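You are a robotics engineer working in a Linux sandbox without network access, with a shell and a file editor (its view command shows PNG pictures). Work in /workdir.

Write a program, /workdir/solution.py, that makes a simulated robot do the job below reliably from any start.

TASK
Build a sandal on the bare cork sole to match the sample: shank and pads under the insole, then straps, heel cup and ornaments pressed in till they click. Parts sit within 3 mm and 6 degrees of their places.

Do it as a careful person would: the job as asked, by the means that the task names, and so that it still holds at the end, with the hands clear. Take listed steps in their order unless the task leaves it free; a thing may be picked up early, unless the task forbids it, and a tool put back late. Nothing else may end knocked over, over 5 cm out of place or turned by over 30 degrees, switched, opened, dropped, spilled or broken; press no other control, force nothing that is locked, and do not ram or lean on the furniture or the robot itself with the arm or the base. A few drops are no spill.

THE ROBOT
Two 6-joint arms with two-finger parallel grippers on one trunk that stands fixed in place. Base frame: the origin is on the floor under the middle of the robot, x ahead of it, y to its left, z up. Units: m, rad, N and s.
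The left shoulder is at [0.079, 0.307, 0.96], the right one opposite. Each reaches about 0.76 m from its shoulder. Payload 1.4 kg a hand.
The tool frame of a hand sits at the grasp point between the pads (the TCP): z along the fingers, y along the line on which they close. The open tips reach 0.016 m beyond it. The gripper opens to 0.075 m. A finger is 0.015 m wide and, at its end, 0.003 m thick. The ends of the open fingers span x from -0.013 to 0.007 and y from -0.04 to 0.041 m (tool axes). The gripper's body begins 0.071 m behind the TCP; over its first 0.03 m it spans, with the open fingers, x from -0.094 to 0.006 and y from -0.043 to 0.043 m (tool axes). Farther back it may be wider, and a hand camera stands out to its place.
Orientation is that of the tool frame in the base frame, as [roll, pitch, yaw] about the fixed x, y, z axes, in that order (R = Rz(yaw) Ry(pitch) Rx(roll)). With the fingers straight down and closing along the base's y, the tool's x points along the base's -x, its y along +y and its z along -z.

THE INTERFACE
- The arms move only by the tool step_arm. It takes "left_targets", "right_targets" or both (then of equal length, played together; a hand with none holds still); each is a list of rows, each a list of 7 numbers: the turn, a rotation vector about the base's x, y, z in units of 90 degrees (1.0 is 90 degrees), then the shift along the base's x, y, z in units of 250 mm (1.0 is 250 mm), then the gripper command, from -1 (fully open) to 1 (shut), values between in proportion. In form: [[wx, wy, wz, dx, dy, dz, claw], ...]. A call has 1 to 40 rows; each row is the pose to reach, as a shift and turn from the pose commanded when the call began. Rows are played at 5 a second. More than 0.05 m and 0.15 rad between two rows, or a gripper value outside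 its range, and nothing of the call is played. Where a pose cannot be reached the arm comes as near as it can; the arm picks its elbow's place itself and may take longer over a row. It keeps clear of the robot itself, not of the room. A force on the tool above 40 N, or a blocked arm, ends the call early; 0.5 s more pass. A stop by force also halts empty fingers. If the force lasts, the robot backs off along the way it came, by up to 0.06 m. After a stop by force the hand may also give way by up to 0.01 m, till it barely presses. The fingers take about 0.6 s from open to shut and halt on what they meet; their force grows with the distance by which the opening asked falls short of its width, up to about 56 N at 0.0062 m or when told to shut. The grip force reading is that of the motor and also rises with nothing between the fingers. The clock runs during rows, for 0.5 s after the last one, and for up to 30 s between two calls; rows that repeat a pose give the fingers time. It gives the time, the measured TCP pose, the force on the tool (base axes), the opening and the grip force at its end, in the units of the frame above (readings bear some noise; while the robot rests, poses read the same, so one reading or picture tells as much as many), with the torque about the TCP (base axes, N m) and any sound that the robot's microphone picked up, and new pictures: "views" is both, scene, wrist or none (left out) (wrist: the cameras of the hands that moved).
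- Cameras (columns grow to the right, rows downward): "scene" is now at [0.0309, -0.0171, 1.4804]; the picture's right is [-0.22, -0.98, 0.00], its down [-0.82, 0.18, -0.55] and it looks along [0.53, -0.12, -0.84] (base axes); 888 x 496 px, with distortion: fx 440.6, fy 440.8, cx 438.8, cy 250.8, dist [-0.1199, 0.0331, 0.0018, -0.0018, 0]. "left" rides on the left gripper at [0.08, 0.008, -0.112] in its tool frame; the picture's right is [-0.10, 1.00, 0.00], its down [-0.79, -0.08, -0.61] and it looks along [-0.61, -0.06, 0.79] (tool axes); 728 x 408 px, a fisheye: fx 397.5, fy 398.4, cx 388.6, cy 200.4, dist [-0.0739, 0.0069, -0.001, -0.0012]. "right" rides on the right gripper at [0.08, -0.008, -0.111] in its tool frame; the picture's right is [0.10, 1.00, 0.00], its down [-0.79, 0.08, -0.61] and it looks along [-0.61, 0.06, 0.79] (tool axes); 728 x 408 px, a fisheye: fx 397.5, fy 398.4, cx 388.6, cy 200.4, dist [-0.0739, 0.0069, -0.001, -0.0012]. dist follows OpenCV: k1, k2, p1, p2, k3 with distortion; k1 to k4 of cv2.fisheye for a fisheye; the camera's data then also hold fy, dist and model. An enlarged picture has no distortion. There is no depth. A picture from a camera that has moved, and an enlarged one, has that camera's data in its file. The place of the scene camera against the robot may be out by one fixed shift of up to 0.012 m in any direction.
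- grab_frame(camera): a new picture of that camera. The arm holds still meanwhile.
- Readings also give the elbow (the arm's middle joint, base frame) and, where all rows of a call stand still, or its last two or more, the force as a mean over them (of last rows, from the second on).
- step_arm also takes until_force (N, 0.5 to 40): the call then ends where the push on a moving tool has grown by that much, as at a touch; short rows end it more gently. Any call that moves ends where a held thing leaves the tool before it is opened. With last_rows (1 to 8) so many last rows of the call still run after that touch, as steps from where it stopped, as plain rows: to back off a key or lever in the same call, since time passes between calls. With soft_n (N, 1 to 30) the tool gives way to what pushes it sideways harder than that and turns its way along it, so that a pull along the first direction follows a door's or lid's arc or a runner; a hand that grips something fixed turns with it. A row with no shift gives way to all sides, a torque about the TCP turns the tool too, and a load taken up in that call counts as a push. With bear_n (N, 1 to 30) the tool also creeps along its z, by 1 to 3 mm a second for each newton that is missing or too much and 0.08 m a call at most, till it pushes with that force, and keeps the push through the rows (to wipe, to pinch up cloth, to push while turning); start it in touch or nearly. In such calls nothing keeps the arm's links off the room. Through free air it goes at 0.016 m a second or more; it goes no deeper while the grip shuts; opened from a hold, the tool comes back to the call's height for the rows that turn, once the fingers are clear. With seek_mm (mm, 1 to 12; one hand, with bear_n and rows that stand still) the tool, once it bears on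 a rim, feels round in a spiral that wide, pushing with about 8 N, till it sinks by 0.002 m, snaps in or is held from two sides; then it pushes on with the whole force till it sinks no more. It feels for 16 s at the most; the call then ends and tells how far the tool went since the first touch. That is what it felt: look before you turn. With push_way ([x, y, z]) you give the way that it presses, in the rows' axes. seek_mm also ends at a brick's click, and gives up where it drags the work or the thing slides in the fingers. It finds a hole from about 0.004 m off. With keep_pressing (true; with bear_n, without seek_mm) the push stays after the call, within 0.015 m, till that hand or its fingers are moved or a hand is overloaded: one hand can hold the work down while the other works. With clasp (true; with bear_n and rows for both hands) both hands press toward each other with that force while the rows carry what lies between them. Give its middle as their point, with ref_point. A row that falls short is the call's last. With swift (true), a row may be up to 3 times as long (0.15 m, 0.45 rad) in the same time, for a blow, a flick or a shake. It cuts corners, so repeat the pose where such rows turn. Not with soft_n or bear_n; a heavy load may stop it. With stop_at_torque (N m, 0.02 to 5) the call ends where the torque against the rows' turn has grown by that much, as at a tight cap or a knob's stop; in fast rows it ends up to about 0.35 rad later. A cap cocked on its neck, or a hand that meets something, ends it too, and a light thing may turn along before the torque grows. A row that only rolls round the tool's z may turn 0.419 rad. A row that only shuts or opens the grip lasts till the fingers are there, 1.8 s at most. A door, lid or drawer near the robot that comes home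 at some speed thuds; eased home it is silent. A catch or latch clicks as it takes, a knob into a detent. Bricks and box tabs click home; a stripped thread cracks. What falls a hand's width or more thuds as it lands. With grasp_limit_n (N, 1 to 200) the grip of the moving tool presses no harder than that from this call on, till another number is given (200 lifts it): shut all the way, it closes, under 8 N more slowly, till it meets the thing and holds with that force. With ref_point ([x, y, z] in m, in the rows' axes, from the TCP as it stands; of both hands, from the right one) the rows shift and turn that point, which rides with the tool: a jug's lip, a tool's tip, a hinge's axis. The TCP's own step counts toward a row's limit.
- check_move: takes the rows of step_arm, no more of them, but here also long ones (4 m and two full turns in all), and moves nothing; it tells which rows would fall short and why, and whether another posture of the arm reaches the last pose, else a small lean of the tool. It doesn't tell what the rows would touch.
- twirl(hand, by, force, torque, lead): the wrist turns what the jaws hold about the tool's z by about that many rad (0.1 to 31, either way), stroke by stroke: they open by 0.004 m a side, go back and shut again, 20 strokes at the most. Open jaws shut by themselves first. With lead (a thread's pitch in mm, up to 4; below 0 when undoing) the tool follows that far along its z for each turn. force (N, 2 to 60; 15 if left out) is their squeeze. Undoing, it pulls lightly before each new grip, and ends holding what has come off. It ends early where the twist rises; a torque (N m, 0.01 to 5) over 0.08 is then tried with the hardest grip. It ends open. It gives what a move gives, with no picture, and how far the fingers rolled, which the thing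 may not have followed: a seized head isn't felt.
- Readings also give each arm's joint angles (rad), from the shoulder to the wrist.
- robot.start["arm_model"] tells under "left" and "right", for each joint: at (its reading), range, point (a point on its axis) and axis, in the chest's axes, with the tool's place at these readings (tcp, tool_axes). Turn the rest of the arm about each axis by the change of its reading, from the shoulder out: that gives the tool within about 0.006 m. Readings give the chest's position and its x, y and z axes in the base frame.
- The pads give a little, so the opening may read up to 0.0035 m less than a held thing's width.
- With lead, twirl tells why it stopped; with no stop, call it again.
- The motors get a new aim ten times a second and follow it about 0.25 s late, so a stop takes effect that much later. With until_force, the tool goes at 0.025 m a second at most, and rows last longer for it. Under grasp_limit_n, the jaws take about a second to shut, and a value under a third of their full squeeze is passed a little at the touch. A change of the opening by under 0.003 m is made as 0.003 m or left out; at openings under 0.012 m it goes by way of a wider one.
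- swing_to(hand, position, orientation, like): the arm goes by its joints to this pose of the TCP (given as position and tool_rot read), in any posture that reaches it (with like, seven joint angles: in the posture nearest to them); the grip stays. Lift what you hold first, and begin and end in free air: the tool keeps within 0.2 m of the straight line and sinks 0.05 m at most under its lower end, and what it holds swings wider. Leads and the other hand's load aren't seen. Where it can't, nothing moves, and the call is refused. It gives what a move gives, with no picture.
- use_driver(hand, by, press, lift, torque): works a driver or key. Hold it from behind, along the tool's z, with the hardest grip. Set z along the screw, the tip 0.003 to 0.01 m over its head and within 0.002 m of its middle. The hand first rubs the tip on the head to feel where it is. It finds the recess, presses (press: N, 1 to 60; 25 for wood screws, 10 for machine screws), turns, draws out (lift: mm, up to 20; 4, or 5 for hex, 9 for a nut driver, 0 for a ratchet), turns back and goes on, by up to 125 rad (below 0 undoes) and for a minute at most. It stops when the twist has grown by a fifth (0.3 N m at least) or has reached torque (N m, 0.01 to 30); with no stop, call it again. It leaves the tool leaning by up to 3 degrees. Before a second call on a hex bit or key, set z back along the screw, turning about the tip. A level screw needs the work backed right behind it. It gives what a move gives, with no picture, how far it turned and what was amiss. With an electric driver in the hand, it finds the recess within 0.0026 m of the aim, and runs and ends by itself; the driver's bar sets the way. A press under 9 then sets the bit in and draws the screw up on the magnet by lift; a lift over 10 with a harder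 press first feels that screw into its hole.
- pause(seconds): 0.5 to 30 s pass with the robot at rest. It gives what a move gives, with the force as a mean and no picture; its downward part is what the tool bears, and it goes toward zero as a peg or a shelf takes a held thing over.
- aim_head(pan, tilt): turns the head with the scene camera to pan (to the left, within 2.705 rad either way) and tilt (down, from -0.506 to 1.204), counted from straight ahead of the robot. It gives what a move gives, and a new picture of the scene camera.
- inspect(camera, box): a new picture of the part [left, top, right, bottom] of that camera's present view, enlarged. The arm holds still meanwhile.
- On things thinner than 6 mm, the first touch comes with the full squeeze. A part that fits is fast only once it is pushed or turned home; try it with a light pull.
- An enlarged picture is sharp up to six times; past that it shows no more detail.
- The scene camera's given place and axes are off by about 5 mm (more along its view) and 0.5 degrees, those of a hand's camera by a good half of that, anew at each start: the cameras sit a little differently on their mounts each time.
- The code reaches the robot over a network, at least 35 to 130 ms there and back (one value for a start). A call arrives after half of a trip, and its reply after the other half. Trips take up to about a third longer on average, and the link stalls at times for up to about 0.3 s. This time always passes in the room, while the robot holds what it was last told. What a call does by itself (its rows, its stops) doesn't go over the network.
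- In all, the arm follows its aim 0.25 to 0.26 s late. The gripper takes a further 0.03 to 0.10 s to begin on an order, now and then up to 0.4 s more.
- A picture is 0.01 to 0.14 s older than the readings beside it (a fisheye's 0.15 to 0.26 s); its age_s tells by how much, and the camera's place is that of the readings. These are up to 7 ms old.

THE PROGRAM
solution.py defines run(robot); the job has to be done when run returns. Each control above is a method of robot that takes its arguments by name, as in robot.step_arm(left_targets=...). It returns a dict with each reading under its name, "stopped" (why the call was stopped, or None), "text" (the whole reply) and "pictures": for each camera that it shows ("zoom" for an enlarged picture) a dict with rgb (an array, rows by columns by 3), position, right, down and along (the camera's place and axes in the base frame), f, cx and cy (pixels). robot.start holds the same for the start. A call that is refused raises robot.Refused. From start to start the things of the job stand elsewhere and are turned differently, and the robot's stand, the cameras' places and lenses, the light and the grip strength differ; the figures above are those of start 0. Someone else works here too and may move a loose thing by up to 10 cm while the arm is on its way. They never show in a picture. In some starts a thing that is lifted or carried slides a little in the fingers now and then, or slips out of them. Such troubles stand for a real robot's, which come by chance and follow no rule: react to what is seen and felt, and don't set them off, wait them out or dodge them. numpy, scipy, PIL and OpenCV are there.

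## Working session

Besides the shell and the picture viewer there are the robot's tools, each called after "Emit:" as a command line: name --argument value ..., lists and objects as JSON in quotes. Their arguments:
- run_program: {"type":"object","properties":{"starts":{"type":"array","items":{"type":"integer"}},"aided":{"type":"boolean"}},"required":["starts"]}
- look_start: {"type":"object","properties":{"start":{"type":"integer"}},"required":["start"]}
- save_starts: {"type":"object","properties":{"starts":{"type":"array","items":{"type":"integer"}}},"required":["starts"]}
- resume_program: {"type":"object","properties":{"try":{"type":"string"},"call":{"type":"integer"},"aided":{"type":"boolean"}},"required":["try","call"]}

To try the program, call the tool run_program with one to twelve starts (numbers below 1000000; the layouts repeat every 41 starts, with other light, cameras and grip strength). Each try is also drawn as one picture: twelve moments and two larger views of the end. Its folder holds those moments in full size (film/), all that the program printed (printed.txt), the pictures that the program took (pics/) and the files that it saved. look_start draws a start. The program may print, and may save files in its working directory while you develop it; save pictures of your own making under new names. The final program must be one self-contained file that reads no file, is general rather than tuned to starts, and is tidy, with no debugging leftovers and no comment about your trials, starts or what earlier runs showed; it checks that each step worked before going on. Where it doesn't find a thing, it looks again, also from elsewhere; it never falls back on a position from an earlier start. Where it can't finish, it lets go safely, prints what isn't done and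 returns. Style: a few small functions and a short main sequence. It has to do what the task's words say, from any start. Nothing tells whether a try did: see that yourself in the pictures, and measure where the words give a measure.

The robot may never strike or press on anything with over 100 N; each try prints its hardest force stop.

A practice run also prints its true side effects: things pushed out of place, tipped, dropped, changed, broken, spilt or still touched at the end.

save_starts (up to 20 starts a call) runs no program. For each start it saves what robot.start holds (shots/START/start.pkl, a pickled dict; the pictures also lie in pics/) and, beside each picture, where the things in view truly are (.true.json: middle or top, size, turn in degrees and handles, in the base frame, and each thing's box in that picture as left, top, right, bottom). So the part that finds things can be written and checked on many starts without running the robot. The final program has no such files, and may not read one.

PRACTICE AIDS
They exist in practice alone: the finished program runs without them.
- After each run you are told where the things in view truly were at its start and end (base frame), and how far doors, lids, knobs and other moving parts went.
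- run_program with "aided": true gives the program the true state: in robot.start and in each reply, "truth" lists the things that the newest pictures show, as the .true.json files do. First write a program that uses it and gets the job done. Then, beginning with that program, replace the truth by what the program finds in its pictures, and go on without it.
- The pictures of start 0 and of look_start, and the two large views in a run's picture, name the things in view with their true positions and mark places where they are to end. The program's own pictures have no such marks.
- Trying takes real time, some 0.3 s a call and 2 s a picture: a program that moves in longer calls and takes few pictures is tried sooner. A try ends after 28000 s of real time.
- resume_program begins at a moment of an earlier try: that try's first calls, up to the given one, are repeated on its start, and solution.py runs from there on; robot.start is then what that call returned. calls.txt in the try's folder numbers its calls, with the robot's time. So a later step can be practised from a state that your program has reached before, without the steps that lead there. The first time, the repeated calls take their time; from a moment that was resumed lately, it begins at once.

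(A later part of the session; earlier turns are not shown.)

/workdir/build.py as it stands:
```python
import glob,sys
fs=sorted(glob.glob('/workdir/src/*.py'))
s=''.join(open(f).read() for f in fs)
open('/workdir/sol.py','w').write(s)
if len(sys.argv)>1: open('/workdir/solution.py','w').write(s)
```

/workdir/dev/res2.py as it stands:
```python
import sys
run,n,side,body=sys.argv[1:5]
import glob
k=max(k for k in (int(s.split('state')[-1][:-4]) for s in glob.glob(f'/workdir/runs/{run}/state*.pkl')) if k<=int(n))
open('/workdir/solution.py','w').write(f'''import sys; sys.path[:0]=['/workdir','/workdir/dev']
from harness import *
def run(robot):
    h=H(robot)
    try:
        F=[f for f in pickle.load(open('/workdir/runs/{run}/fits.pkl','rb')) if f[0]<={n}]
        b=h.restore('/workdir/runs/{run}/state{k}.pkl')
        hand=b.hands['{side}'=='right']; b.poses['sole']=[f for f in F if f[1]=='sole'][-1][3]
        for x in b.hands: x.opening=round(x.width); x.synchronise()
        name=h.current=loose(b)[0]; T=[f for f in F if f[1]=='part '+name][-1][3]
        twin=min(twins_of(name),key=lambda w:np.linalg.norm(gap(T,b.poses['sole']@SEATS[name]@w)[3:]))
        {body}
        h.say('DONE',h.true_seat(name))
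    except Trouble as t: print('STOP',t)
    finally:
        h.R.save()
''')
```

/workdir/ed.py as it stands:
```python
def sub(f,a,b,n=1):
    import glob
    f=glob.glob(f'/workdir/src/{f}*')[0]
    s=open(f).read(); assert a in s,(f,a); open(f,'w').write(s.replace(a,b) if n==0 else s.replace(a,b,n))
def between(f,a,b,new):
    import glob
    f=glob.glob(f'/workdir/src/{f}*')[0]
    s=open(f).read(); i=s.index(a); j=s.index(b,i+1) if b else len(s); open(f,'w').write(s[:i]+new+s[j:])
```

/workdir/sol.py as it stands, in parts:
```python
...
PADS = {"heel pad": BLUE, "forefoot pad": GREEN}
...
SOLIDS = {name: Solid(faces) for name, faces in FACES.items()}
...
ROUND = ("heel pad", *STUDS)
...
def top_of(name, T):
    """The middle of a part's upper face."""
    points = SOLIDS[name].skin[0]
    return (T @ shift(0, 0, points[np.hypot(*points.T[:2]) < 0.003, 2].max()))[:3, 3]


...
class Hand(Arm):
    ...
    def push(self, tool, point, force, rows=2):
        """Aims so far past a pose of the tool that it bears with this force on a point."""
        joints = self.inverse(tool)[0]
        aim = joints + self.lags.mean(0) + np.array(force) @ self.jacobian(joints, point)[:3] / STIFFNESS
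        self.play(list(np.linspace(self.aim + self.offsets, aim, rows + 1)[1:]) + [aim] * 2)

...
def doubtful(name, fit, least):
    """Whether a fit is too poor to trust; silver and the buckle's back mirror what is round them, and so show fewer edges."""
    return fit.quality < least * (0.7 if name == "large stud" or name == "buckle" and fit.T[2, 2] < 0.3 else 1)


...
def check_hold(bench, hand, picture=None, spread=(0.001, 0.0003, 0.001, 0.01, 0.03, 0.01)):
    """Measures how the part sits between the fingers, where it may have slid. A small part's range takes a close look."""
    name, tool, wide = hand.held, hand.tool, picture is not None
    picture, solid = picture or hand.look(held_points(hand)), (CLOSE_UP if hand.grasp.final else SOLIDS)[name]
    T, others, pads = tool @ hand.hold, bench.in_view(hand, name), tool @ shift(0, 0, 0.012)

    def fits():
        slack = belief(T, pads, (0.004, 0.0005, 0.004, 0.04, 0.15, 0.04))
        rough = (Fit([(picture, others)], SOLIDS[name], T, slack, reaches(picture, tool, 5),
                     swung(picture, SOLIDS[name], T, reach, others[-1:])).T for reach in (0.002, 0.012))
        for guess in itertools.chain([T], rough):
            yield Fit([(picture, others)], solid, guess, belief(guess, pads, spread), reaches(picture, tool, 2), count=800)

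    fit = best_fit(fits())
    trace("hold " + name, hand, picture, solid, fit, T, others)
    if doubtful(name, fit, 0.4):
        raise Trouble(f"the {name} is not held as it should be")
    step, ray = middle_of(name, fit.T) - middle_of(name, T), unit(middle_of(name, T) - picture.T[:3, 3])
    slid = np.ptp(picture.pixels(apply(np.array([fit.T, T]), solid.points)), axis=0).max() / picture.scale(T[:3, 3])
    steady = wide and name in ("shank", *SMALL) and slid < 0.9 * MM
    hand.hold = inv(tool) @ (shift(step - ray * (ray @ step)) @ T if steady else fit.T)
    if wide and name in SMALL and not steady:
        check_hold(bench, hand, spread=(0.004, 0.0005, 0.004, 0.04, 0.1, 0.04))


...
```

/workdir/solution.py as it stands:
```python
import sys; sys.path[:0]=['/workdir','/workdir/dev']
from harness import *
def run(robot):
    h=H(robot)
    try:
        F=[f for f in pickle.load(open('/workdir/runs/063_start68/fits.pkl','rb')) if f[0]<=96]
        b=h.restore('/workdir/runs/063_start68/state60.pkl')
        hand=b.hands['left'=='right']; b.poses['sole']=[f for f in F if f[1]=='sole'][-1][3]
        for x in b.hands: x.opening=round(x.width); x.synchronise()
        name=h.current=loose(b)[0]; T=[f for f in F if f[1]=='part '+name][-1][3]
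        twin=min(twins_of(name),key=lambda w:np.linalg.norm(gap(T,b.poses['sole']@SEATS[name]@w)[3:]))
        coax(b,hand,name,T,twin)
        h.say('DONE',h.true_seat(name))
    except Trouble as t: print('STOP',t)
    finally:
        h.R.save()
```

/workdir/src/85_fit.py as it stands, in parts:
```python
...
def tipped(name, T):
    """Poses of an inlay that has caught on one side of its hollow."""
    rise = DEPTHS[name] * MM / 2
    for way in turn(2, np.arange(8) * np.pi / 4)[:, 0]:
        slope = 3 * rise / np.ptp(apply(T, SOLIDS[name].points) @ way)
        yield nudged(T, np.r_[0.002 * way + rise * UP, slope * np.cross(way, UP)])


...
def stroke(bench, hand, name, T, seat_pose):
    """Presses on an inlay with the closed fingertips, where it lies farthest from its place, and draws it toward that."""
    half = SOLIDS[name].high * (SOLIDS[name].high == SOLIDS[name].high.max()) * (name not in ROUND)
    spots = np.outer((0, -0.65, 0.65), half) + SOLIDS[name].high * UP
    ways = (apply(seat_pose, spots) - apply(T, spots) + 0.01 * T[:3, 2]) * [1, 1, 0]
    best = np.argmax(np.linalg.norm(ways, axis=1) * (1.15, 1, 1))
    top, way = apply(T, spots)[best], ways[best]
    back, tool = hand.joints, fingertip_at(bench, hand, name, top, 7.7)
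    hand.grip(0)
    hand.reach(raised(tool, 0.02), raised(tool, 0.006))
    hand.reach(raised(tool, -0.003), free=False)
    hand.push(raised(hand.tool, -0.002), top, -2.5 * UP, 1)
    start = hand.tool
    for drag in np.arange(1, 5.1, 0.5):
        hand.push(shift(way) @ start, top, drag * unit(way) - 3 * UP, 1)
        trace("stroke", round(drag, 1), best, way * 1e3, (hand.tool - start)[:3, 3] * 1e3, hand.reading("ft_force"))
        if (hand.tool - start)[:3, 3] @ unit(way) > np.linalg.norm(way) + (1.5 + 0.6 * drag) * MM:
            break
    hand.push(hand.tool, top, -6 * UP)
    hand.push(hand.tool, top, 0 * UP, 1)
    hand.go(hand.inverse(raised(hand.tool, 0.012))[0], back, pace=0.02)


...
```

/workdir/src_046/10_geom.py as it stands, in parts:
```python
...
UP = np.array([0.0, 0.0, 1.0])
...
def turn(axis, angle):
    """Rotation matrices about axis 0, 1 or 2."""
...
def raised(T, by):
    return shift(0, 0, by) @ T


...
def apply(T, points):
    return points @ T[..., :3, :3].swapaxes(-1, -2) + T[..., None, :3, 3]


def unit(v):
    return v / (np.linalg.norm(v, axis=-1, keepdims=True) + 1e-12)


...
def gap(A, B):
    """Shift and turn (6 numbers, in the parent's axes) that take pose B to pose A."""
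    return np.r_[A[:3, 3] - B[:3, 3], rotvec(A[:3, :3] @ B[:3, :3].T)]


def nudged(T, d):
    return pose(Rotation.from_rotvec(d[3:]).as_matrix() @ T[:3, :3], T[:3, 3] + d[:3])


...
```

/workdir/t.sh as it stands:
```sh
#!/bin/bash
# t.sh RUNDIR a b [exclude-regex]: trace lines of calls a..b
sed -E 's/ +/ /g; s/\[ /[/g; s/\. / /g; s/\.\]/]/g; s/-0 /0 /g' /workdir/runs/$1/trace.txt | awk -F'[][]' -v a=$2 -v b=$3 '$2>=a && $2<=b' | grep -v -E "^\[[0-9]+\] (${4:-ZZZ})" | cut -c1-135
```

```bash
cd /workdir && python3 - <<'E'
from ed import *
between('85','    half = SOLIDS[name].high * (','    back, tool = hand.joints, fingertip_at','''    high, off = SOLIDS[name].high, gap(seat_pose, T) * [1, 1, 1, 1, 1, name not in ROUND]
    spots = np.outer((0, -0.65, 0.65), high * (unit(T[2, :3] * [1, 1, 0]) if name in PADS else (0, 1, 0))) @ T[:3, :3].T
    ways = off[:3] + np.cross(off[3:], spots) + 0.01 * T[:3, 2] * [1, 1, 0]
    best = np.argmax(np.linalg.norm(ways * [1, 1, name in PADS], axis=1) * (1.15, 1, 1))
    top, way = top_of(name, T) + spots[best], ways[best] * [1, 1, 0]
''')
sub('85','hand.push(raised(hand.tool, -0.002), top, -2.5 * UP, 1)','hand.push(hand.tool, top, -6 * UP)')
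sub('85','np.arange(1, 5.1, 0.5)','np.arange(1, 6.1, 0.5)')
sub('85','''    for way in turn(2, np.arange(8) * np.pi / 4)[:, 0]:
        slope = 3 * rise / np.ptp(apply(T, SOLIDS[name].points) @ way)
        yield nudged(T, np.r_[0.002 * way + rise * UP, slope * np.cross(way, UP)])''','''    for way, by in itertools.product(T[:3, :3].T[0] @ turn(2, np.arange(8) * np.pi / 4), (0.002, 0.008)):
        slope = 3 * rise / np.ptp(apply(T, SOLIDS[name].points) @ way)
        yield nudged(T, np.r_[by * way + rise * UP, slope * np.cross(way, UP)])''')
sub('80','''    if doubtful(name, fit, 0.4):''','''    if doubtful(name, fit, 0.75 if name == "shank" and not wide and not hand.failed else 0.4):''')
E
python3 build.py; grep -n "def unit" -A3 src/10_geom.py; grep -n "def gap" -A5 src/10_geom.py
```

```text
59:def unit(v):
60-    return v / (np.linalg.norm(v, axis=-1, keepdims=True) + 1e-12)
61-
62-
71:def gap(A, B):
72-    """Shift and turn (6 numbers, in the parent's axes) that take pose B to pose A."""
73-    return np.r_[A[:3, 3] - B[:3, 3], rotvec(A[:3, :3] @ B[:3, :3].T)]
74-
75-
76-def nudged(T, d):
```

Emit:
resume_program --try "063_start68" --call 96 --aided true

```text
start 68: the program ran to its end; ended at 357 s after 88 calls; force stops 0; side effects: none; picture: runs/068_start68/film.png
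truly, at the start (base frame, m): cork sole middle [0.515, 0.22, 0.757], turned 93.0 degrees; shoe shank middle [0.665, 0.427, 0.755], turned 156.0 degrees; heel pad middle [0.57, 0.363, 0.744], turned 93.0 degrees; forefoot pad middle [0.633, 0.338, 0.744], turned -86.0 degrees; leather insole middle [0.463, 0.441, 0.756], turned -176.0 degrees; heel cup middle [0.505, 0.072, 0.763], turned -29.0 degrees; toe strap middle [0.411, 0.103, 0.749], turned 113.0 degrees; wide strap middle [0.492, -0.316, 0.757], turned 125.0 degrees; instep strap middle [0.449, -0.152, 0.753], turned -33.0 degrees; small dome stud middle [0.581, -0.251, 0.747], turned 87.0 degrees; sandal buckle middle [0.73, -0.157, 0.762], turned 174.0 degrees; large dome stud middle [0.545, -0.063, 0.747], turned -81.0 degrees; insole rest middle [0.464, 0.442, 0.747], turned -86.0 degrees; ornament stand middle [0.692, -0.152, 0.749], turned -96.0 degrees
truly, at the end (base frame, m): cork sole middle [0.515, 0.22, 0.757], turned 93.0 degrees; shoe shank middle [0.525, 0.219, 0.771], turned 93.0 degrees; heel pad middle [0.57, 0.363, 0.744], turned 93.0 degrees; forefoot pad middle [0.633, 0.338, 0.744], turned -86.0 degrees; leather insole middle [0.463, 0.441, 0.756], turned -176.0 degrees; heel cup middle [0.505, 0.072, 0.763], turned -29.0 degrees; toe strap middle [0.411, 0.103, 0.749], turned 113.0 degrees; wide strap middle [0.492, -0.316, 0.757], turned 125.0 degrees; instep strap middle [0.449, -0.152, 0.753], turned -33.0 degrees; small dome stud middle [0.581, -0.251, 0.747], turned 87.0 degrees; sandal buckle middle [0.73, -0.157, 0.762], turned 174.0 degrees; large dome stud middle [0.545, -0.063, 0.747], turned -81.0 degrees; finished sandal middle [0.724, 0.162, 0.795], turned -180.0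 degrees; insole rest middle [0.464, 0.442, 0.747], turned -86.0 degrees; shank block middle [0.665, 0.427, 0.746], turned -114.0 degrees; sample sign middle [0.74, -0.055, 0.765], turned -90.0 degrees
STOP the shank does not sit right
```

```bash
cd /workdir && ./t.sh 068_start68 0 999 "sole|home" | cut -c1-110 | head -30; python3 dev/res2.py 063_start41 168 left 'coax(b,hand,name,T,twin)'
```

```text
[3] part shank l q 0.89 n 301 [-5 0 1.4 4.4 3.3 -1.8]
[3] unseated 4.649210883025299 TRUE [-13.2 0.7 4.9] yaw -2.0 tilt 7
[8] stroke 1.0 0 [3.7 -0.7 0 ] [2.8 -0.7 0.1] [-3.3, 0.3, 1.5]
[9] stroke 1.5 0 [3.7 -0.7 0 ] [5.1 -1.5 -0.1] [-2.6, 0.3, 0.4]
[10] stroke 2.0 0 [3.7 -0.7 0 ] [10.9 -1.9 0.6] [-1.0, -0.4, 0.9]
[14] part shank l q 0.97 n 357 [-9.2 -1.2 0.8 -2.8 3.4 0 ]
[14] unseated 8.432645449983799 TRUE [-12.2 -0.3 2.9] yaw 0.0 tilt 4
[19] stroke 1.0 0 [8 1.9 0 ] [3.7 0.5 0.1] [-2.9, 0.0, 2.3]
[20] stroke 1.5 0 [8 1.9 0 ] [9.7 1.2 0 ] [-2.3, 0.7, 0.4]
[21] stroke 2.0 0 [8 1.9 0 ] [14.6 2.5 0.9] [-1.3, 0.2, 0.1]
[25] part shank l q 0.98 n 344 [-7.6 -1.1 0.5 -2.7 3.2 0 ]
[25] unseated 7.02075190012413 TRUE [-11.2 -0.3 2.9] yaw 0.0 tilt 4
[30] stroke 1.0 0 [6.3 1.7 0 ] [7.5 -0.2 0.1] [-1.8, 1.0, 0.2]
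[31] stroke 1.5 0 [6.3 1.7 0 ] [9.2 0.3 0.2] [-1.1, -0.1, 0.9]
[32] stroke 2.0 0 [6.3 1.7 0 ] [13.8 1 1 ] [-1.9, 0.1, 0.4]
[36] part shank l q 0.98 n 357 [-7.1 -1.2 0.6 -2.7 3.2 0.1]
[36] unseated 6.588301196700188 TRUE [-10.2 -0.3 2.9] yaw 0.0 tilt 4
[41] stroke 1.0 0 [5.8 1.8 0 ] [6.6 0.6 0.3] [-2.8, 0.6, 0.7]
[42] stroke 1.5 0 [5.8 1.8 0 ] [9.7 0.6 1 ] [-0.8, -0.4, 0.5]
[46] part shank l q 0.96 n 371 [-7.6 -1 0.9 -2.7 3.4 0 ]
[46] unseated 6.992894264389208 TRUE [-10.2 -0.3 2.9] yaw 0.0 tilt 4
[51] stroke 1.0 0 [6.5 1.7 0 ] [6.5 0.3 0.6] [-2.2, 0.4, 1.2]
[52] stroke 1.5 0 [6.5 1.7 0 ] [8.2 0.6 0.7] [-1.1, -0.4, 1.2]
[53] stroke 2.0 0 [6.5 1.7 0 ] [11.1 1.5 1.8] [-1.9, -0.1, 0.1]
[57] part shank l q 0.97 n 372 [-7.4 -1 0.9 -2.8 3.4 0 ]
[57] unseated 6.7730886157713215 TRUE [-10.2 -0.3 2.9] yaw 0.0 tilt 4
[62] stroke 1.0 0 [6.2 1.7 0 ] [4.2 1.9 1.1] [-1.5, -0.8, 1.6]
[63] stroke 1.5 0 [6.2 1.7 0 ] [7.4 2.1 0.8] [-2.5, 0.1, 0.2]
[64] stroke 2.0 0 [6.2 1.7 0 ] [11 2.2 1.6] [-2.0, 0.5, 0.6]
[68] part shank l q 0.97 n 381 [-7.2 -1 0.9 -2.5 3.3 0 ]
```

Emit:
resume_program --try "063_start41" --call 168 --aided true

```text
start 41: the program ran to its end; ended at 440 s after 73 calls; force stops 0; side effects: none; picture: runs/069_start41/film.png
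truly, at the start (base frame, m): cork sole middle [0.569, -0.141, 0.757], turned -180.0 degrees; shoe shank middle [0.586, 0.181, 0.755], turned -157.0 degrees; heel pad middle [0.698, 0.248, 0.744], turned 167.0 degrees; forefoot pad middle [0.513, 0.262, 0.744], turned -31.0 degrees; leather insole middle [0.44, 0.148, 0.756], turned 174.0 degrees; heel cup middle [0.467, -0.15, 0.763], turned 0.0 degrees; toe strap middle [0.549, -0.358, 0.749], turned 146.0 degrees; wide strap middle [0.453, -0.045, 0.757], turned -147.0 degrees; instep strap middle [0.441, -0.559, 0.753], turned 77.0 degrees; small dome stud middle [0.449, -0.228, 0.747], turned 29.0 degrees; sandal buckle middle [0.673, -0.518, 0.762], turned 172.0 degrees; large dome stud middle [0.617, -0.432, 0.747], turned -72.0 degrees; insole rest middle [0.441, 0.15, 0.747], turned -96.0 degrees; shank block middle [0.586, 0.181, 0.746], turned -67.0 degrees
truly, at the end (base frame, m): cork sole middle [0.569, -0.141, 0.757], turned -180.0 degrees; shoe shank middle [0.571, -0.124, 0.768], turned 1.0 degrees; heel pad middle [0.569, -0.051, 0.766], turned 141.0 degrees; leather insole middle [0.44, 0.148, 0.756], turned 174.0 degrees; heel cup middle [0.467, -0.15, 0.763], turned 0.0 degrees; toe strap middle [0.549, -0.358, 0.749], turned 146.0 degrees; wide strap middle [0.453, -0.045, 0.757], turned -147.0 degrees; instep strap middle [0.441, -0.559, 0.753], turned 77.0 degrees; small dome stud middle [0.449, -0.228, 0.747], turned 29.0 degrees; sandal buckle middle [0.673, -0.518, 0.762], turned 172.0 degrees; large dome stud middle [0.617, -0.432, 0.747], turned -72.0 degrees; finished sandal middle [0.712, -0.136, 0.795], turned -173.0 degrees; shank block middle [0.586, 0.181, 0.746], turned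 -67.0 degrees; sample sign middle [0.74, -0.355, 0.765], turned -90.0 degrees
```

```bash
cd /workdir && ./t.sh 069_start41 0 999 "sole|home" | cut -c1-110 | head -30
```

```text
[3] part heel pad l q 0.91 n 489 [-2.8 2.4 6.7 12.8 15.5 0.7]
[3] unseated 10.601781672170029 TRUE [-0.6 0.5 6.4] yaw -41.0 tilt 20
[8] stroke 1.0 2 [0.8 -1.3 0 ] [-0.5 -1.7 1.2] [-2.0, 2.0, 1.1]
[9] stroke 1.5 2 [0.8 -1.3 0 ] [-1 -3.2 1.5] [-0.7, 0.1, 1.8]
[10] stroke 2.0 2 [0.8 -1.3 0 ] [-1.5 -4.6 1.3] [0.6, -0.1, 2.0]
[11] stroke 2.5 2 [0.8 -1.3 0 ] [-1.8 -5.6 1.5] [0.4, 0.1, 1.4]
[12] stroke 3.0 2 [0.8 -1.3 0 ] [-2.4 -6.5 1.6] [-1.8, 1.3, 1.2]
[13] stroke 3.5 2 [0.8 -1.3 0 ] [-2.5 -9.4 2.5] [-1.3, 1.0, 0.5]
[17] part heel pad l q 0.91 n 479 [-2.1 2.1 5.9 15.1 15.3 2.1]
[17] unseated 10.725806367653371 TRUE [-0.6 0.5 5.4] yaw -40.0 tilt 22
[22] stroke 1.0 2 [0 -1.2 0 ] [-2.1 -3.5 1.4] [-2.5, 1.1, 2.2]
[26] part heel pad l q 0.91 n 477 [-2 2 5.8 14.5 15.2 0.3]
[26] unseated 10.536965054514432 TRUE [-0.6 0.5 5.4] yaw -39.0 tilt 21
[31] stroke 1.0 2 [-0.1 -1.1 0 ] [-1.1 -4.6 0.9] [1.0, -0.1, 3.2]
[35] part heel pad l q 0.91 n 462 [-1.5 1.7 5.3 14.3 13.3 0.9]
[35] unseated 9.964647149135255 TRUE [-0.6 0.5 5.4] yaw -38.0 tilt 20
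[40] stroke 1.0 2 [-0.4 -1.1 0 ] [-2.6 -5 1 ] [0.8, -0.4, 1.6]
[44] part heel pad l q 0.92 n 452 [-1.4 1.6 5.1 13.9 12.4 -0.8]
[44] unseated 9.548188934838084 TRUE [-0.6 0.5 4.4] yaw -38.0 tilt 19
[49] stroke 1.0 2 [-0.5 -1.2 0 ] [-2.3 -4.6 1.2] [-0.1, -0.3, 2.7]
[53] part heel pad l q 0.92 n 431 [-0.9 1.5 4.6 13.7 10.1 1.1]
[53] unseated 8.91393930547866 TRUE [-0.6 0.5 4.4] yaw -38.0 tilt 17
[58] stroke 1.0 2 [-0.6 -1.3 0 ] [-4.1 -6.7 1 ] [0.0, -0.1, 3.3]
[62] part heel pad l q 0.95 n 396 [-1 1.3 4.4 13.2 8.5 0.4]
[62] unseated 8.189231131976861 TRUE [-0.6 -0.5 4.4] yaw -38.0 tilt 16
[67] stroke 1.0 2 [-0.6 -1.2 0 ] [-1.5 -2.7 1.2] [-0.9, 1.1, 1.6]
[68] stroke 1.5 2 [-0.6 -1.2 0 ] [-1.7 -3.2 1.1] [-0.2, 0.5, 2.9]
[69] stroke 2.0 2 [-0.6 -1.2 0 ] [-2.1 -3.8 1.3] [-1.9, 2.1, 2.3]
[73] part heel pad l q 0.81 n 226 [-0.4 0.1 -0.2 0 -0.6 0 ]
[73] unseated 0.5919777712113786 TRUE [-0.6 -0.5 -0.6] yaw -39.0 tilt 0
```

```bash
cd /workdir && ls src && wc -l src/*.py && cat src/85_fit.py src/90_main.py
```

```text
10_geom.py
20_models.py
30_vision.py
40_find.py
50_arm.py
60_plan.py
70_bench.py
80_work.py
85_fit.py
90_main.py
   219 src/10_geom.py
   198 src/20_models.py
   188 src/30_vision.py
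   237 src/40_find.py
   199 src/50_arm.py
   356 src/60_plan.py
   274 src/70_bench.py
   139 src/80_work.py
   242 src/85_fit.py
    91 src/90_main.py
  2143 total


# ---------------------------------------------------------------- fitting the parts

DEPTHS = {**dict.fromkeys(SEATS, TAB), **{name: pocket[3] for name, pocket in POCKETS.items()}, "insole": TOP - FLOOR, **PINS}
SEARCH = [(0, 0), (0, 0), (1.3, 0), (-1.3, 0), (0, 0), (2.6, 0), (-2.6, 0), (0, 1.2), (0, -1.2), (0, 0), (3.9, 0), (-3.9, 0)]
RANGE_DOUBTS = {"insole": 0.0007, "shank": 0.002}
FORCES = (12, 19, 24, 28, 32, 35)
SHOULDER, WRIST_JOINTS = np.array([0, 1, 0, 0, 0, 0]), np.array([0, 0, 0, 1, 1, 1])


def look_at_seat(bench, hand, name):
    T = bench.poses["sole"] @ SEATS[name]
    around = np.array(list(itertools.product((-0.05, 0.05), (-0.05, 0.05), (0.005,))))
    return hand.look(np.r_[apply(T, np.r_[around, few(SOLIDS[name].points)]), hand.tool[None, :3, 3]])


def sight_seat(bench, hand, picture, name):
    """Measures the sole in a picture, unless the held part hides it, and gives the pose in which the part belongs."""
    T, solid, others = bench.poses["sole"], bench.solid("sole"), bench.in_view(hand, "sole")
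    prior = belief(T, T @ SEATS[name], [0.004, 0.004, 0.002, 0.01, 0.01, 0.02])
    fit = best_fit((Fit([(picture, others)], solid, T, prior, reaches(picture, T @ SEATS[name], first),
                        swung(picture, solid, T, reach, others[-2:]), 1500)
                    for reach, first in ((0.01, 4), (0.003, 8), (0.02, 4))), 0.8)
    trace("sole", hand, picture, solid, fit, T, others)
    if fit.quality > 0.45:
        bench.poses["sole"] = fit.T
    elif fit.seen > 60:
        bench.strayed.add("sole")
        raise Trouble("the sole is not where it was")
    if name not in CARRIERS:
        return bench.poses["sole"] @ SEATS[name]
    T, solid = bench.poses["sole"] @ SEATS[CARRIERS[name]], CLOSE_UP[CARRIERS[name]]
    others.append((sandal(tuple(part for part in bench.built if part != CARRIERS[name])), bench.poses["sole"]))
    fit = Fit([(picture, others)], solid, T, [0.0004] * 3 + [0.015, 0.005, 0.01], reaches(picture, T, 2))
    trace("carrier", hand, picture, solid, fit, T, others)
    return fit.T @ inv(SEATS[CARRIERS[name]]) @ SEATS[name]


def sight_held(bench, hand):
    """Measures the held part and its seat in one picture."""
    picture = look_at_seat(bench, hand, hand.held)
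    check_hold(bench, hand, picture)
    return sight_seat(bench, hand, picture, hand.held)


def span_of(name):
    return 0 if name in ROUND else 0.007 if name == "buckle" else 0.8 * SOLIDS[name].high[:2].max()


def miss_of(name, off):
    """The farthest sideways shift of a part's mating points, for this gap between two poses."""
    return np.hypot(*off[:2]) + span_of(name) * abs(off[5])


def mouth_of(hand, seat_pose):
    """The pose at which the held part, or else the fingertips, come down on the rim of its place."""
    below = max(0, -apply(inv(hand.hold), tips(hand.width))[:, 2].min())
    return raised(seat_pose, DEPTHS[hand.held] * MM + below)


def line_up(bench, hand, twin, aside):
    """Aims the held part with the wrist, so that the shoulder alone will lower it into its place.
    Gives the pose at the mouth of that, and the turn of the joints for each metre of rise."""
    name = hand.held
    for tries in range(12):
        mouth = shift(aside) @ mouth_of(hand, sight_held(bench, hand) @ twin)
        joints, T = hand.joints, hand.tool @ hand.hold
        J, off = hand.jacobian(joints, T[:3, 3]), gap(mouth, T)
        weights = np.array([1, 1, 1, 0.01, 0.01, span_of(name) + 0.005])
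        step = np.linalg.lstsq(J * (SHOULDER + WRIST_JOINTS) * weights[:, None], off * weights, rcond=None)[0]
        tilt, miss = np.hypot(*(off - J @ step)[3:5]), miss_of(name, off - J[:, 1] * off[2] / J[2, 1])
        trace("aim", off * [1e3, 1e3, 1e3, 57, 57, 57], f"miss {miss * 1e3:.1f} tilt {tilt * 57:.1f}")
        ready = -off[2] < 8 * MM and tilt * (span_of(name) + 0.03) < (1.2 + 0.15 * tries) * MM
        if ready and miss < (0.6 + 0.1 * tries) * MM:
            return mouth, SHOULDER / J[2, 1]
        if ready and -step[1] * J[2, 1] > 1.5 * MM and -off[2] > 1 * MM:
            hand.go(joints + step * WRIST_JOINTS)
        else:
            hand.go(hand.inverse(mouth @ inv(hand.hold))[0] + SHOULDER * 4.5 * MM / J[2, 1], pace=0.01)
    raise Trouble(f"the {name} cannot be lined up")


def set_in(bench, hand, twin):
    """Lowers the held part into the mouth of its place. While it lands beside that, tries along and across the line of sight."""
    name = hand.held
    bench.travel(hand, hand.inverse(raised(mouth_of(hand, bench.poses["sole"] @ SEATS[name] @ twin), 0.012) @ inv(hand.hold))[0])
    sight, higher = unit((hand.tool @ hand.hold - hand.tool @ hand.mount)[:3, 3] * [1, 1, 0]), 0
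    for tries, (along, across) in enumerate(SEARCH):
        aside = (along * sight + across * np.cross(UP, sight)) * MM * (name not in INLAYS)
        mouth, rise = line_up(bench, hand, twin, aside + higher * UP)
        level_with = hand.joints + rise * gap(mouth, hand.tool @ hand.hold)[2]
        hand.go(level_with - 3.5 * MM * rise, pace=0.002, free=False)
        if name not in INLAYS:
            trace("landed", gap(hand.tool @ hand.hold, mouth) * [1e3, 1e3, 1e3, 57, 57, 57])
            hand.push(raised(mouth, -0.002) @ inv(hand.hold), mouth[:3, 3], -5 * UP)
        mouth = mouth_of(hand, sight_seat(bench, hand, look_at_seat(bench, hand, name), name) @ twin)
        off = gap(mouth, hand.tool @ hand.hold)
        trace("down", -off * [1e3, 1e3, 1e3, 57, 57, 57])
        if off[2] > min(1.6, 0.35 * DEPTHS[name]) * MM or name in INLAYS and miss_of(name, off) < (0.9 + 0.1 * tries) * MM:
            return mouth
        higher = np.clip(-off[2] - 0.5 * MM, 0, 4 * MM)
        hand.push(hand.tool, mouth[:3, 3], 0 * UP, 1)
        hand.go(level_with + (4.5 * MM + higher) * rise, pace=0.004)
    raise Trouble(f"the {name} does not go in")


def bear_down(hand, tool, point, forces):
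    """Presses on a point, harder and harder until there is a click."""
    before = len(hand.rig.clicks)
    for force in forces:
        hand.push(tool, point, -force * UP, 3)
        trace("pressed", force, gap(hand.tool, tool) * [1e3, 1e3, 1e3, 57, 57, 57], hand.reading("ft_force"), sum(hand.rig.clicks[before:]))
        if hand.rig.clicked(before):
            break
    hand.push(tool, point, -2 * UP, 3)


def tipped(name, T):
    """Poses of an inlay that has caught on one side of its hollow."""
    rise = DEPTHS[name] * MM / 2
    for way, by in itertools.product(T[:3, :3].T[0] @ turn(2, np.arange(8) * np.pi / 4), (0.002, 0.008)):
        slope = 3 * rise / np.ptp(apply(T, SOLIDS[name].points) @ way)
        yield nudged(T, np.r_[by * way + rise * UP, slope * np.cross(way, UP)])


def sight_part(bench, hand, name, guess, twin, favour):
    """Measures a part that was left in its place, with some favour for its being seated: gives its pose and its seat.
    Its range from the camera is in some doubt."""
    guess, picture = inv(bench.poses["sole"]) @ guess, look_at_seat(bench, hand, name)
    bench.poses[name] = bench.poses["sole"] @ SEATS[name]
    seat_pose, solid, others = sight_seat(bench, hand, picture, name) @ twin, SOLIDS[name], bench.in_view(hand, name)

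    def fitted(T, spread):
        prior = belief(T, T, spread * np.r_[1, 1, 1, 1 / solid.high[[1, 0]], 1 / solid.radius])
        return Fit([(picture, others)], solid, T, prior, reaches(picture, T, 2.5))

    fit = fitted(seat_pose, 0.0005)
    if fit.quality < (0.95 if name == "shank" else 0.85):
        guesses = [seat_pose, bench.poses["sole"] @ guess, *(tipped(name, seat_pose) if name in INLAYS else ())]
        trace("home", fit.quality)
        fit = max(fit, *(fitted(T, 0.002) for T in guesses), key=lambda f: f.quality + favour * (f is fit))
    trace("part " + name, hand, picture, solid, fit, seat_pose, others)
    if doubtful(name, fit, 0.5):
        raise Trouble(f"the {name} is not at its place")
    ray, doubt = unit(fit.T[:3, 3] - picture.T[:3, 3]), RANGE_DOUBTS.get(name, 0.005)
    bench.poses[name] = shift(ray * np.clip((seat_pose - fit.T)[:3, 3] @ ray, -doubt, doubt)) @ fit.T
    return bench.poses[name], seat_pose


def fingertip_at(bench, hand, name, point, edge):
    """The best pose of the closed hand for pressing down on a point, so many mm toward the lower edge of its end."""
    turns = [turn(2, yaw) @ turn(1, np.pi + lean) for yaw in np.radians(range(0, 360, 15)) for lean in np.radians(range(-45, 46, 5))]
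    tools = np.array([pose(R, point - R @ [-edge * MM * np.clip(5 * R[2, 0], -1, 1), 0, 17.2 * MM]) for R in turns])
    costs = posture_costs(hand, bench.room(name), raised(tools, 0.012), 0) + 2 * np.abs(tools[:, 2, 0])
    costs += 0.5 * np.abs(hand.inverse(tools)[0] - hand.joints).max(1)
    if np.isinf(costs.min()):
        raise Trouble("there is no room for a fingertip")
    return tools[costs.argmin()]


def press_home(bench, hand, name):
    """Presses on the top of a part with the closed fingertips."""
    point = top_of(name, bench.poses["sole"] @ SEATS[name])
    tool, hand.opening = shift(-point) @ fingertip_at(bench, hand, name, point, 4.5), 0
    bench.travel(hand, hand.inverse(shift(point + 0.014 * UP) @ tool)[0])
    point = top_of(name, sight_seat(bench, hand, look_at_seat(bench, hand, name), name))
    tool = shift(point) @ tool
    hand.reach(raised(tool, 0.006))
    trace("over", gap(hand.tool, tool) * 1e3, tool[2, :3])
    hand.reach(raised(tool, -0.002), free=False)
    bear_down(hand, tool, point, FORCES)
    hand.reach(raised(tool, 0.01), raised(tool, 0.025))


def stroke(bench, hand, name, T, seat_pose):
    """Presses on an inlay with the closed fingertips, where it lies farthest from its place, and draws it toward that."""
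    high, off = SOLIDS[name].high, gap(seat_pose, T) * [1, 1, 1, 1, 1, name not in ROUND]
    spots = np.outer((0, -0.65, 0.65), high * (unit(T[2, :3] * [1, 1, 0]) if name in PADS else (0, 1, 0))) @ T[:3, :3].T
    ways = off[:3] + np.cross(off[3:], spots) + 0.01 * T[:3, 2] * [1, 1, 0]
    best = np.argmax(np.linalg.norm(ways * [1, 1, name in PADS], axis=1) * (1.15, 1, 1))
    top, way = top_of(name, T) + spots[best], ways[best] * [1, 1, 0]
    back, tool = hand.joints, fingertip_at(bench, hand, name, top, 7.7)
    hand.grip(0)
    hand.reach(raised(tool, 0.02), raised(tool, 0.006))
    hand.reach(raised(tool, -0.003), free=False)
    hand.push(hand.tool, top, -6 * UP)
    start = hand.tool
    for drag in np.arange(1, 6.1, 0.5):
        hand.push(shift(way) @ start, top, drag * unit(way) - 3 * UP, 1)
        trace("stroke", round(drag, 1), best, way * 1e3, (hand.tool - start)[:3, 3] * 1e3, hand.reading("ft_force"))
        if (hand.tool - start)[:3, 3] @ unit(way) > np.linalg.norm(way) + (1.5 + 0.6 * drag) * MM:
            break
    hand.push(hand.tool, top, -6 * UP)
    hand.push(hand.tool, top, 0 * UP, 1)
    hand.go(hand.inverse(raised(hand.tool, 0.012))[0], back, pace=0.02)


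def coax(bench, hand, name, T, twin):
    """Strokes an inlay that was left at T until it lies down in its hollow."""
    for tries in range(9):
        if tries:
            stroke(bench, hand, name, T, seat_pose)
        T, seat_pose = sight_part(bench, hand, name, T, twin, 0.08 + 0.03 * tries * (name in ROUND))
        trace("unseated", unseated(name, T, seat_pose) * 1e3)
        if unseated(name, T, seat_pose) < (1.8 + 0.1 * tries) * MM:
            return
    raise Trouble(f"the {name} does not sit right")


def fit_in(bench, hand, twin):
    """Puts the held part into its place, and sees that it sits there and, unless it is an inlay, has clicked."""
    name, before = hand.held, len(bench.rig.clicks)
    mouth = set_in(bench, hand, twin)
    if name in INLAYS:
        return coax(bench, hand, name, let_go(hand), twin)
    if name in UPPERS and not bench.rig.clicked(before):
        hand.grip(0, grasp_limit_n=30 if name in ARCHES else 45)
        middle = mouth @ seat(0, CUP_MIDDLE if name == "heel cup" else 0, 0)
        bear_down(hand, raised(mouth, -DEPTHS[name] * MM) @ inv(hand.hold), middle[:3, 3], FORCES[:5])
    T = let_go(hand)
    for tries in range(4):
        if not bench.rig.clicked(before):
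            T, seat_pose = sight_part(bench, hand, name, T, twin, 0.08 + 0.03 * tries * (name in ROUND))
            trace("unseated", unseated(name, T, seat_pose) * 1e3)
            if unseated(name, T, seat_pose) > 0.008 or name == "heel cup":
                break
            press_home(bench, hand, name)
    if not bench.rig.clicked(before):
        raise Trouble(f"the {name} does not sit right")


def install(bench, name):
    """Takes a part to its place, by way of the table if it has to be turned or handed over."""
    plan = Plan(bench.hands, name, bench.poses[name], bench.poses["sole"] @ SEATS[name], bench.room(name))
    for _ in range(5):
        hand = pick(bench, name, plan)
        goal, seated = plan.goal(hand, hand.grasp, inv(hand.hold))
        if seated:
            return fit_in(bench, hand, inv(plan.seats[0]) @ goal)
        put_down(bench, hand, goal)
    raise Trouble(f"the {name} cannot be brought to its place")


# ---------------------------------------------------------------- the job

def locate(bench, name, near=None, overall=True):
    """Finds a thing: close to where it was last, then from the head, then all over the table with the hands' cameras."""
    if near is not None and name not in bench.poses:
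        scan(bench, np.r_[np.clip(near[:2, 3], bench.table[0] + 0.05, bench.table[1] - 0.05), TABLE_Z])
    if overall and name not in bench.poses:
        survey(bench)
    grid = [np.r_[bench.table[0] + (x, y), TABLE_Z] for y in np.linspace(0.14, 1.06, 6) for x in (0.1, 0.3)]
    neighbour = bench.poses.get(SUPPORTS.get(name, ("stand",))[0]) if near is None else near
    for spot in sorted(grid, key=lambda spot: 0 if neighbour is None else np.linalg.norm(spot - neighbour[:3, 3])):
        if name not in bench.poses:
            scan(bench, spot)
    if name not in bench.poses:
        raise Missing(f"the {name} is nowhere to be seen")


def lies_home(bench, name, T):
    """Whether an inlay that was seen at T is down in its hollow."""
    seats = bench.poses["sole"] @ SEATS[name] @ twins_of(name)
    return T is not None and min(unseated(name, T, place) for place in seats) < (DEPTHS[name] + 1) / 2 * MM


def build(bench, name):
    """Installs one part, and starts on it afresh after any mishap."""
    last, before = None, len(bench.rig.clicks)
    for hand in bench.hands:
        hand.tried, hand.failed = [], []
    for tries in range(10):
        try:
            locate(bench, name, last, overall=tries % 3 != 2)
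            if "sole" in bench.strayed:
                survey(bench)
                bench.strayed.remove("sole")
            return install(bench, name)
        except MISHAPS as trouble:
            print(f"{name}: {trouble}")
            trace("TROUBLE", trouble)
            if isinstance(trouble, Missing) and tries > 1:
                break
        clicked = name not in INLAYS and bench.rig.clicked(before)
        for hand in bench.hands:
            hand.tried, hand.failed = [], [*hand.failed, *hand.tried]
            if hand.held:
                empty(bench, hand, clicked)
        last = bench.poses.pop(name, last)
        if clicked or tries and name in INLAYS and lies_home(bench, name, last):
            return
        bench.strayed.add(name)
    raise Trouble(f"the {name} could not be fitted")


def secure(bench):
    """Presses the ornaments, and their straps with them, once more if a part was heard to come loose."""
    for name, hand in itertools.product(CARRIERS, bench.hands):
        if sum(bench.rig.clicks) < len(UPPERS) + len(CARRIERS):
            with contextlib.suppress(Trouble):
                press_home(bench, hand, name)
    if sum(bench.rig.clicks) < len(UPPERS) + len(CARRIERS):
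        print("A part came loose again and could not be pressed home.")


def prepare(bench):
    """Learns where the table and all things are, and where the hands truly are."""
    for hand in bench.hands:
        hand.synchronise()
    survey(bench)
    locate(bench, "sole")
    calibrate(bench)
    for name in wanted(bench):
        with contextlib.suppress(Trouble):
            locate(bench, name, overall=False)


def run(robot):
    bench = Bench(robot)
    try:
        prepare(bench)
        for name in SEATS:
            build(bench, name)
            bench.built += (name,)
            bench.poses.pop(name, None)
            trace("built", name)
        secure(bench)
    except MISHAPS as trouble:
        print(f"Stopped: {trouble}. Not fitted: {', '.join(loose(bench))}.")
    for hand in bench.hands:
        with contextlib.suppress(*MISHAPS):
            bench.park(hand)
```

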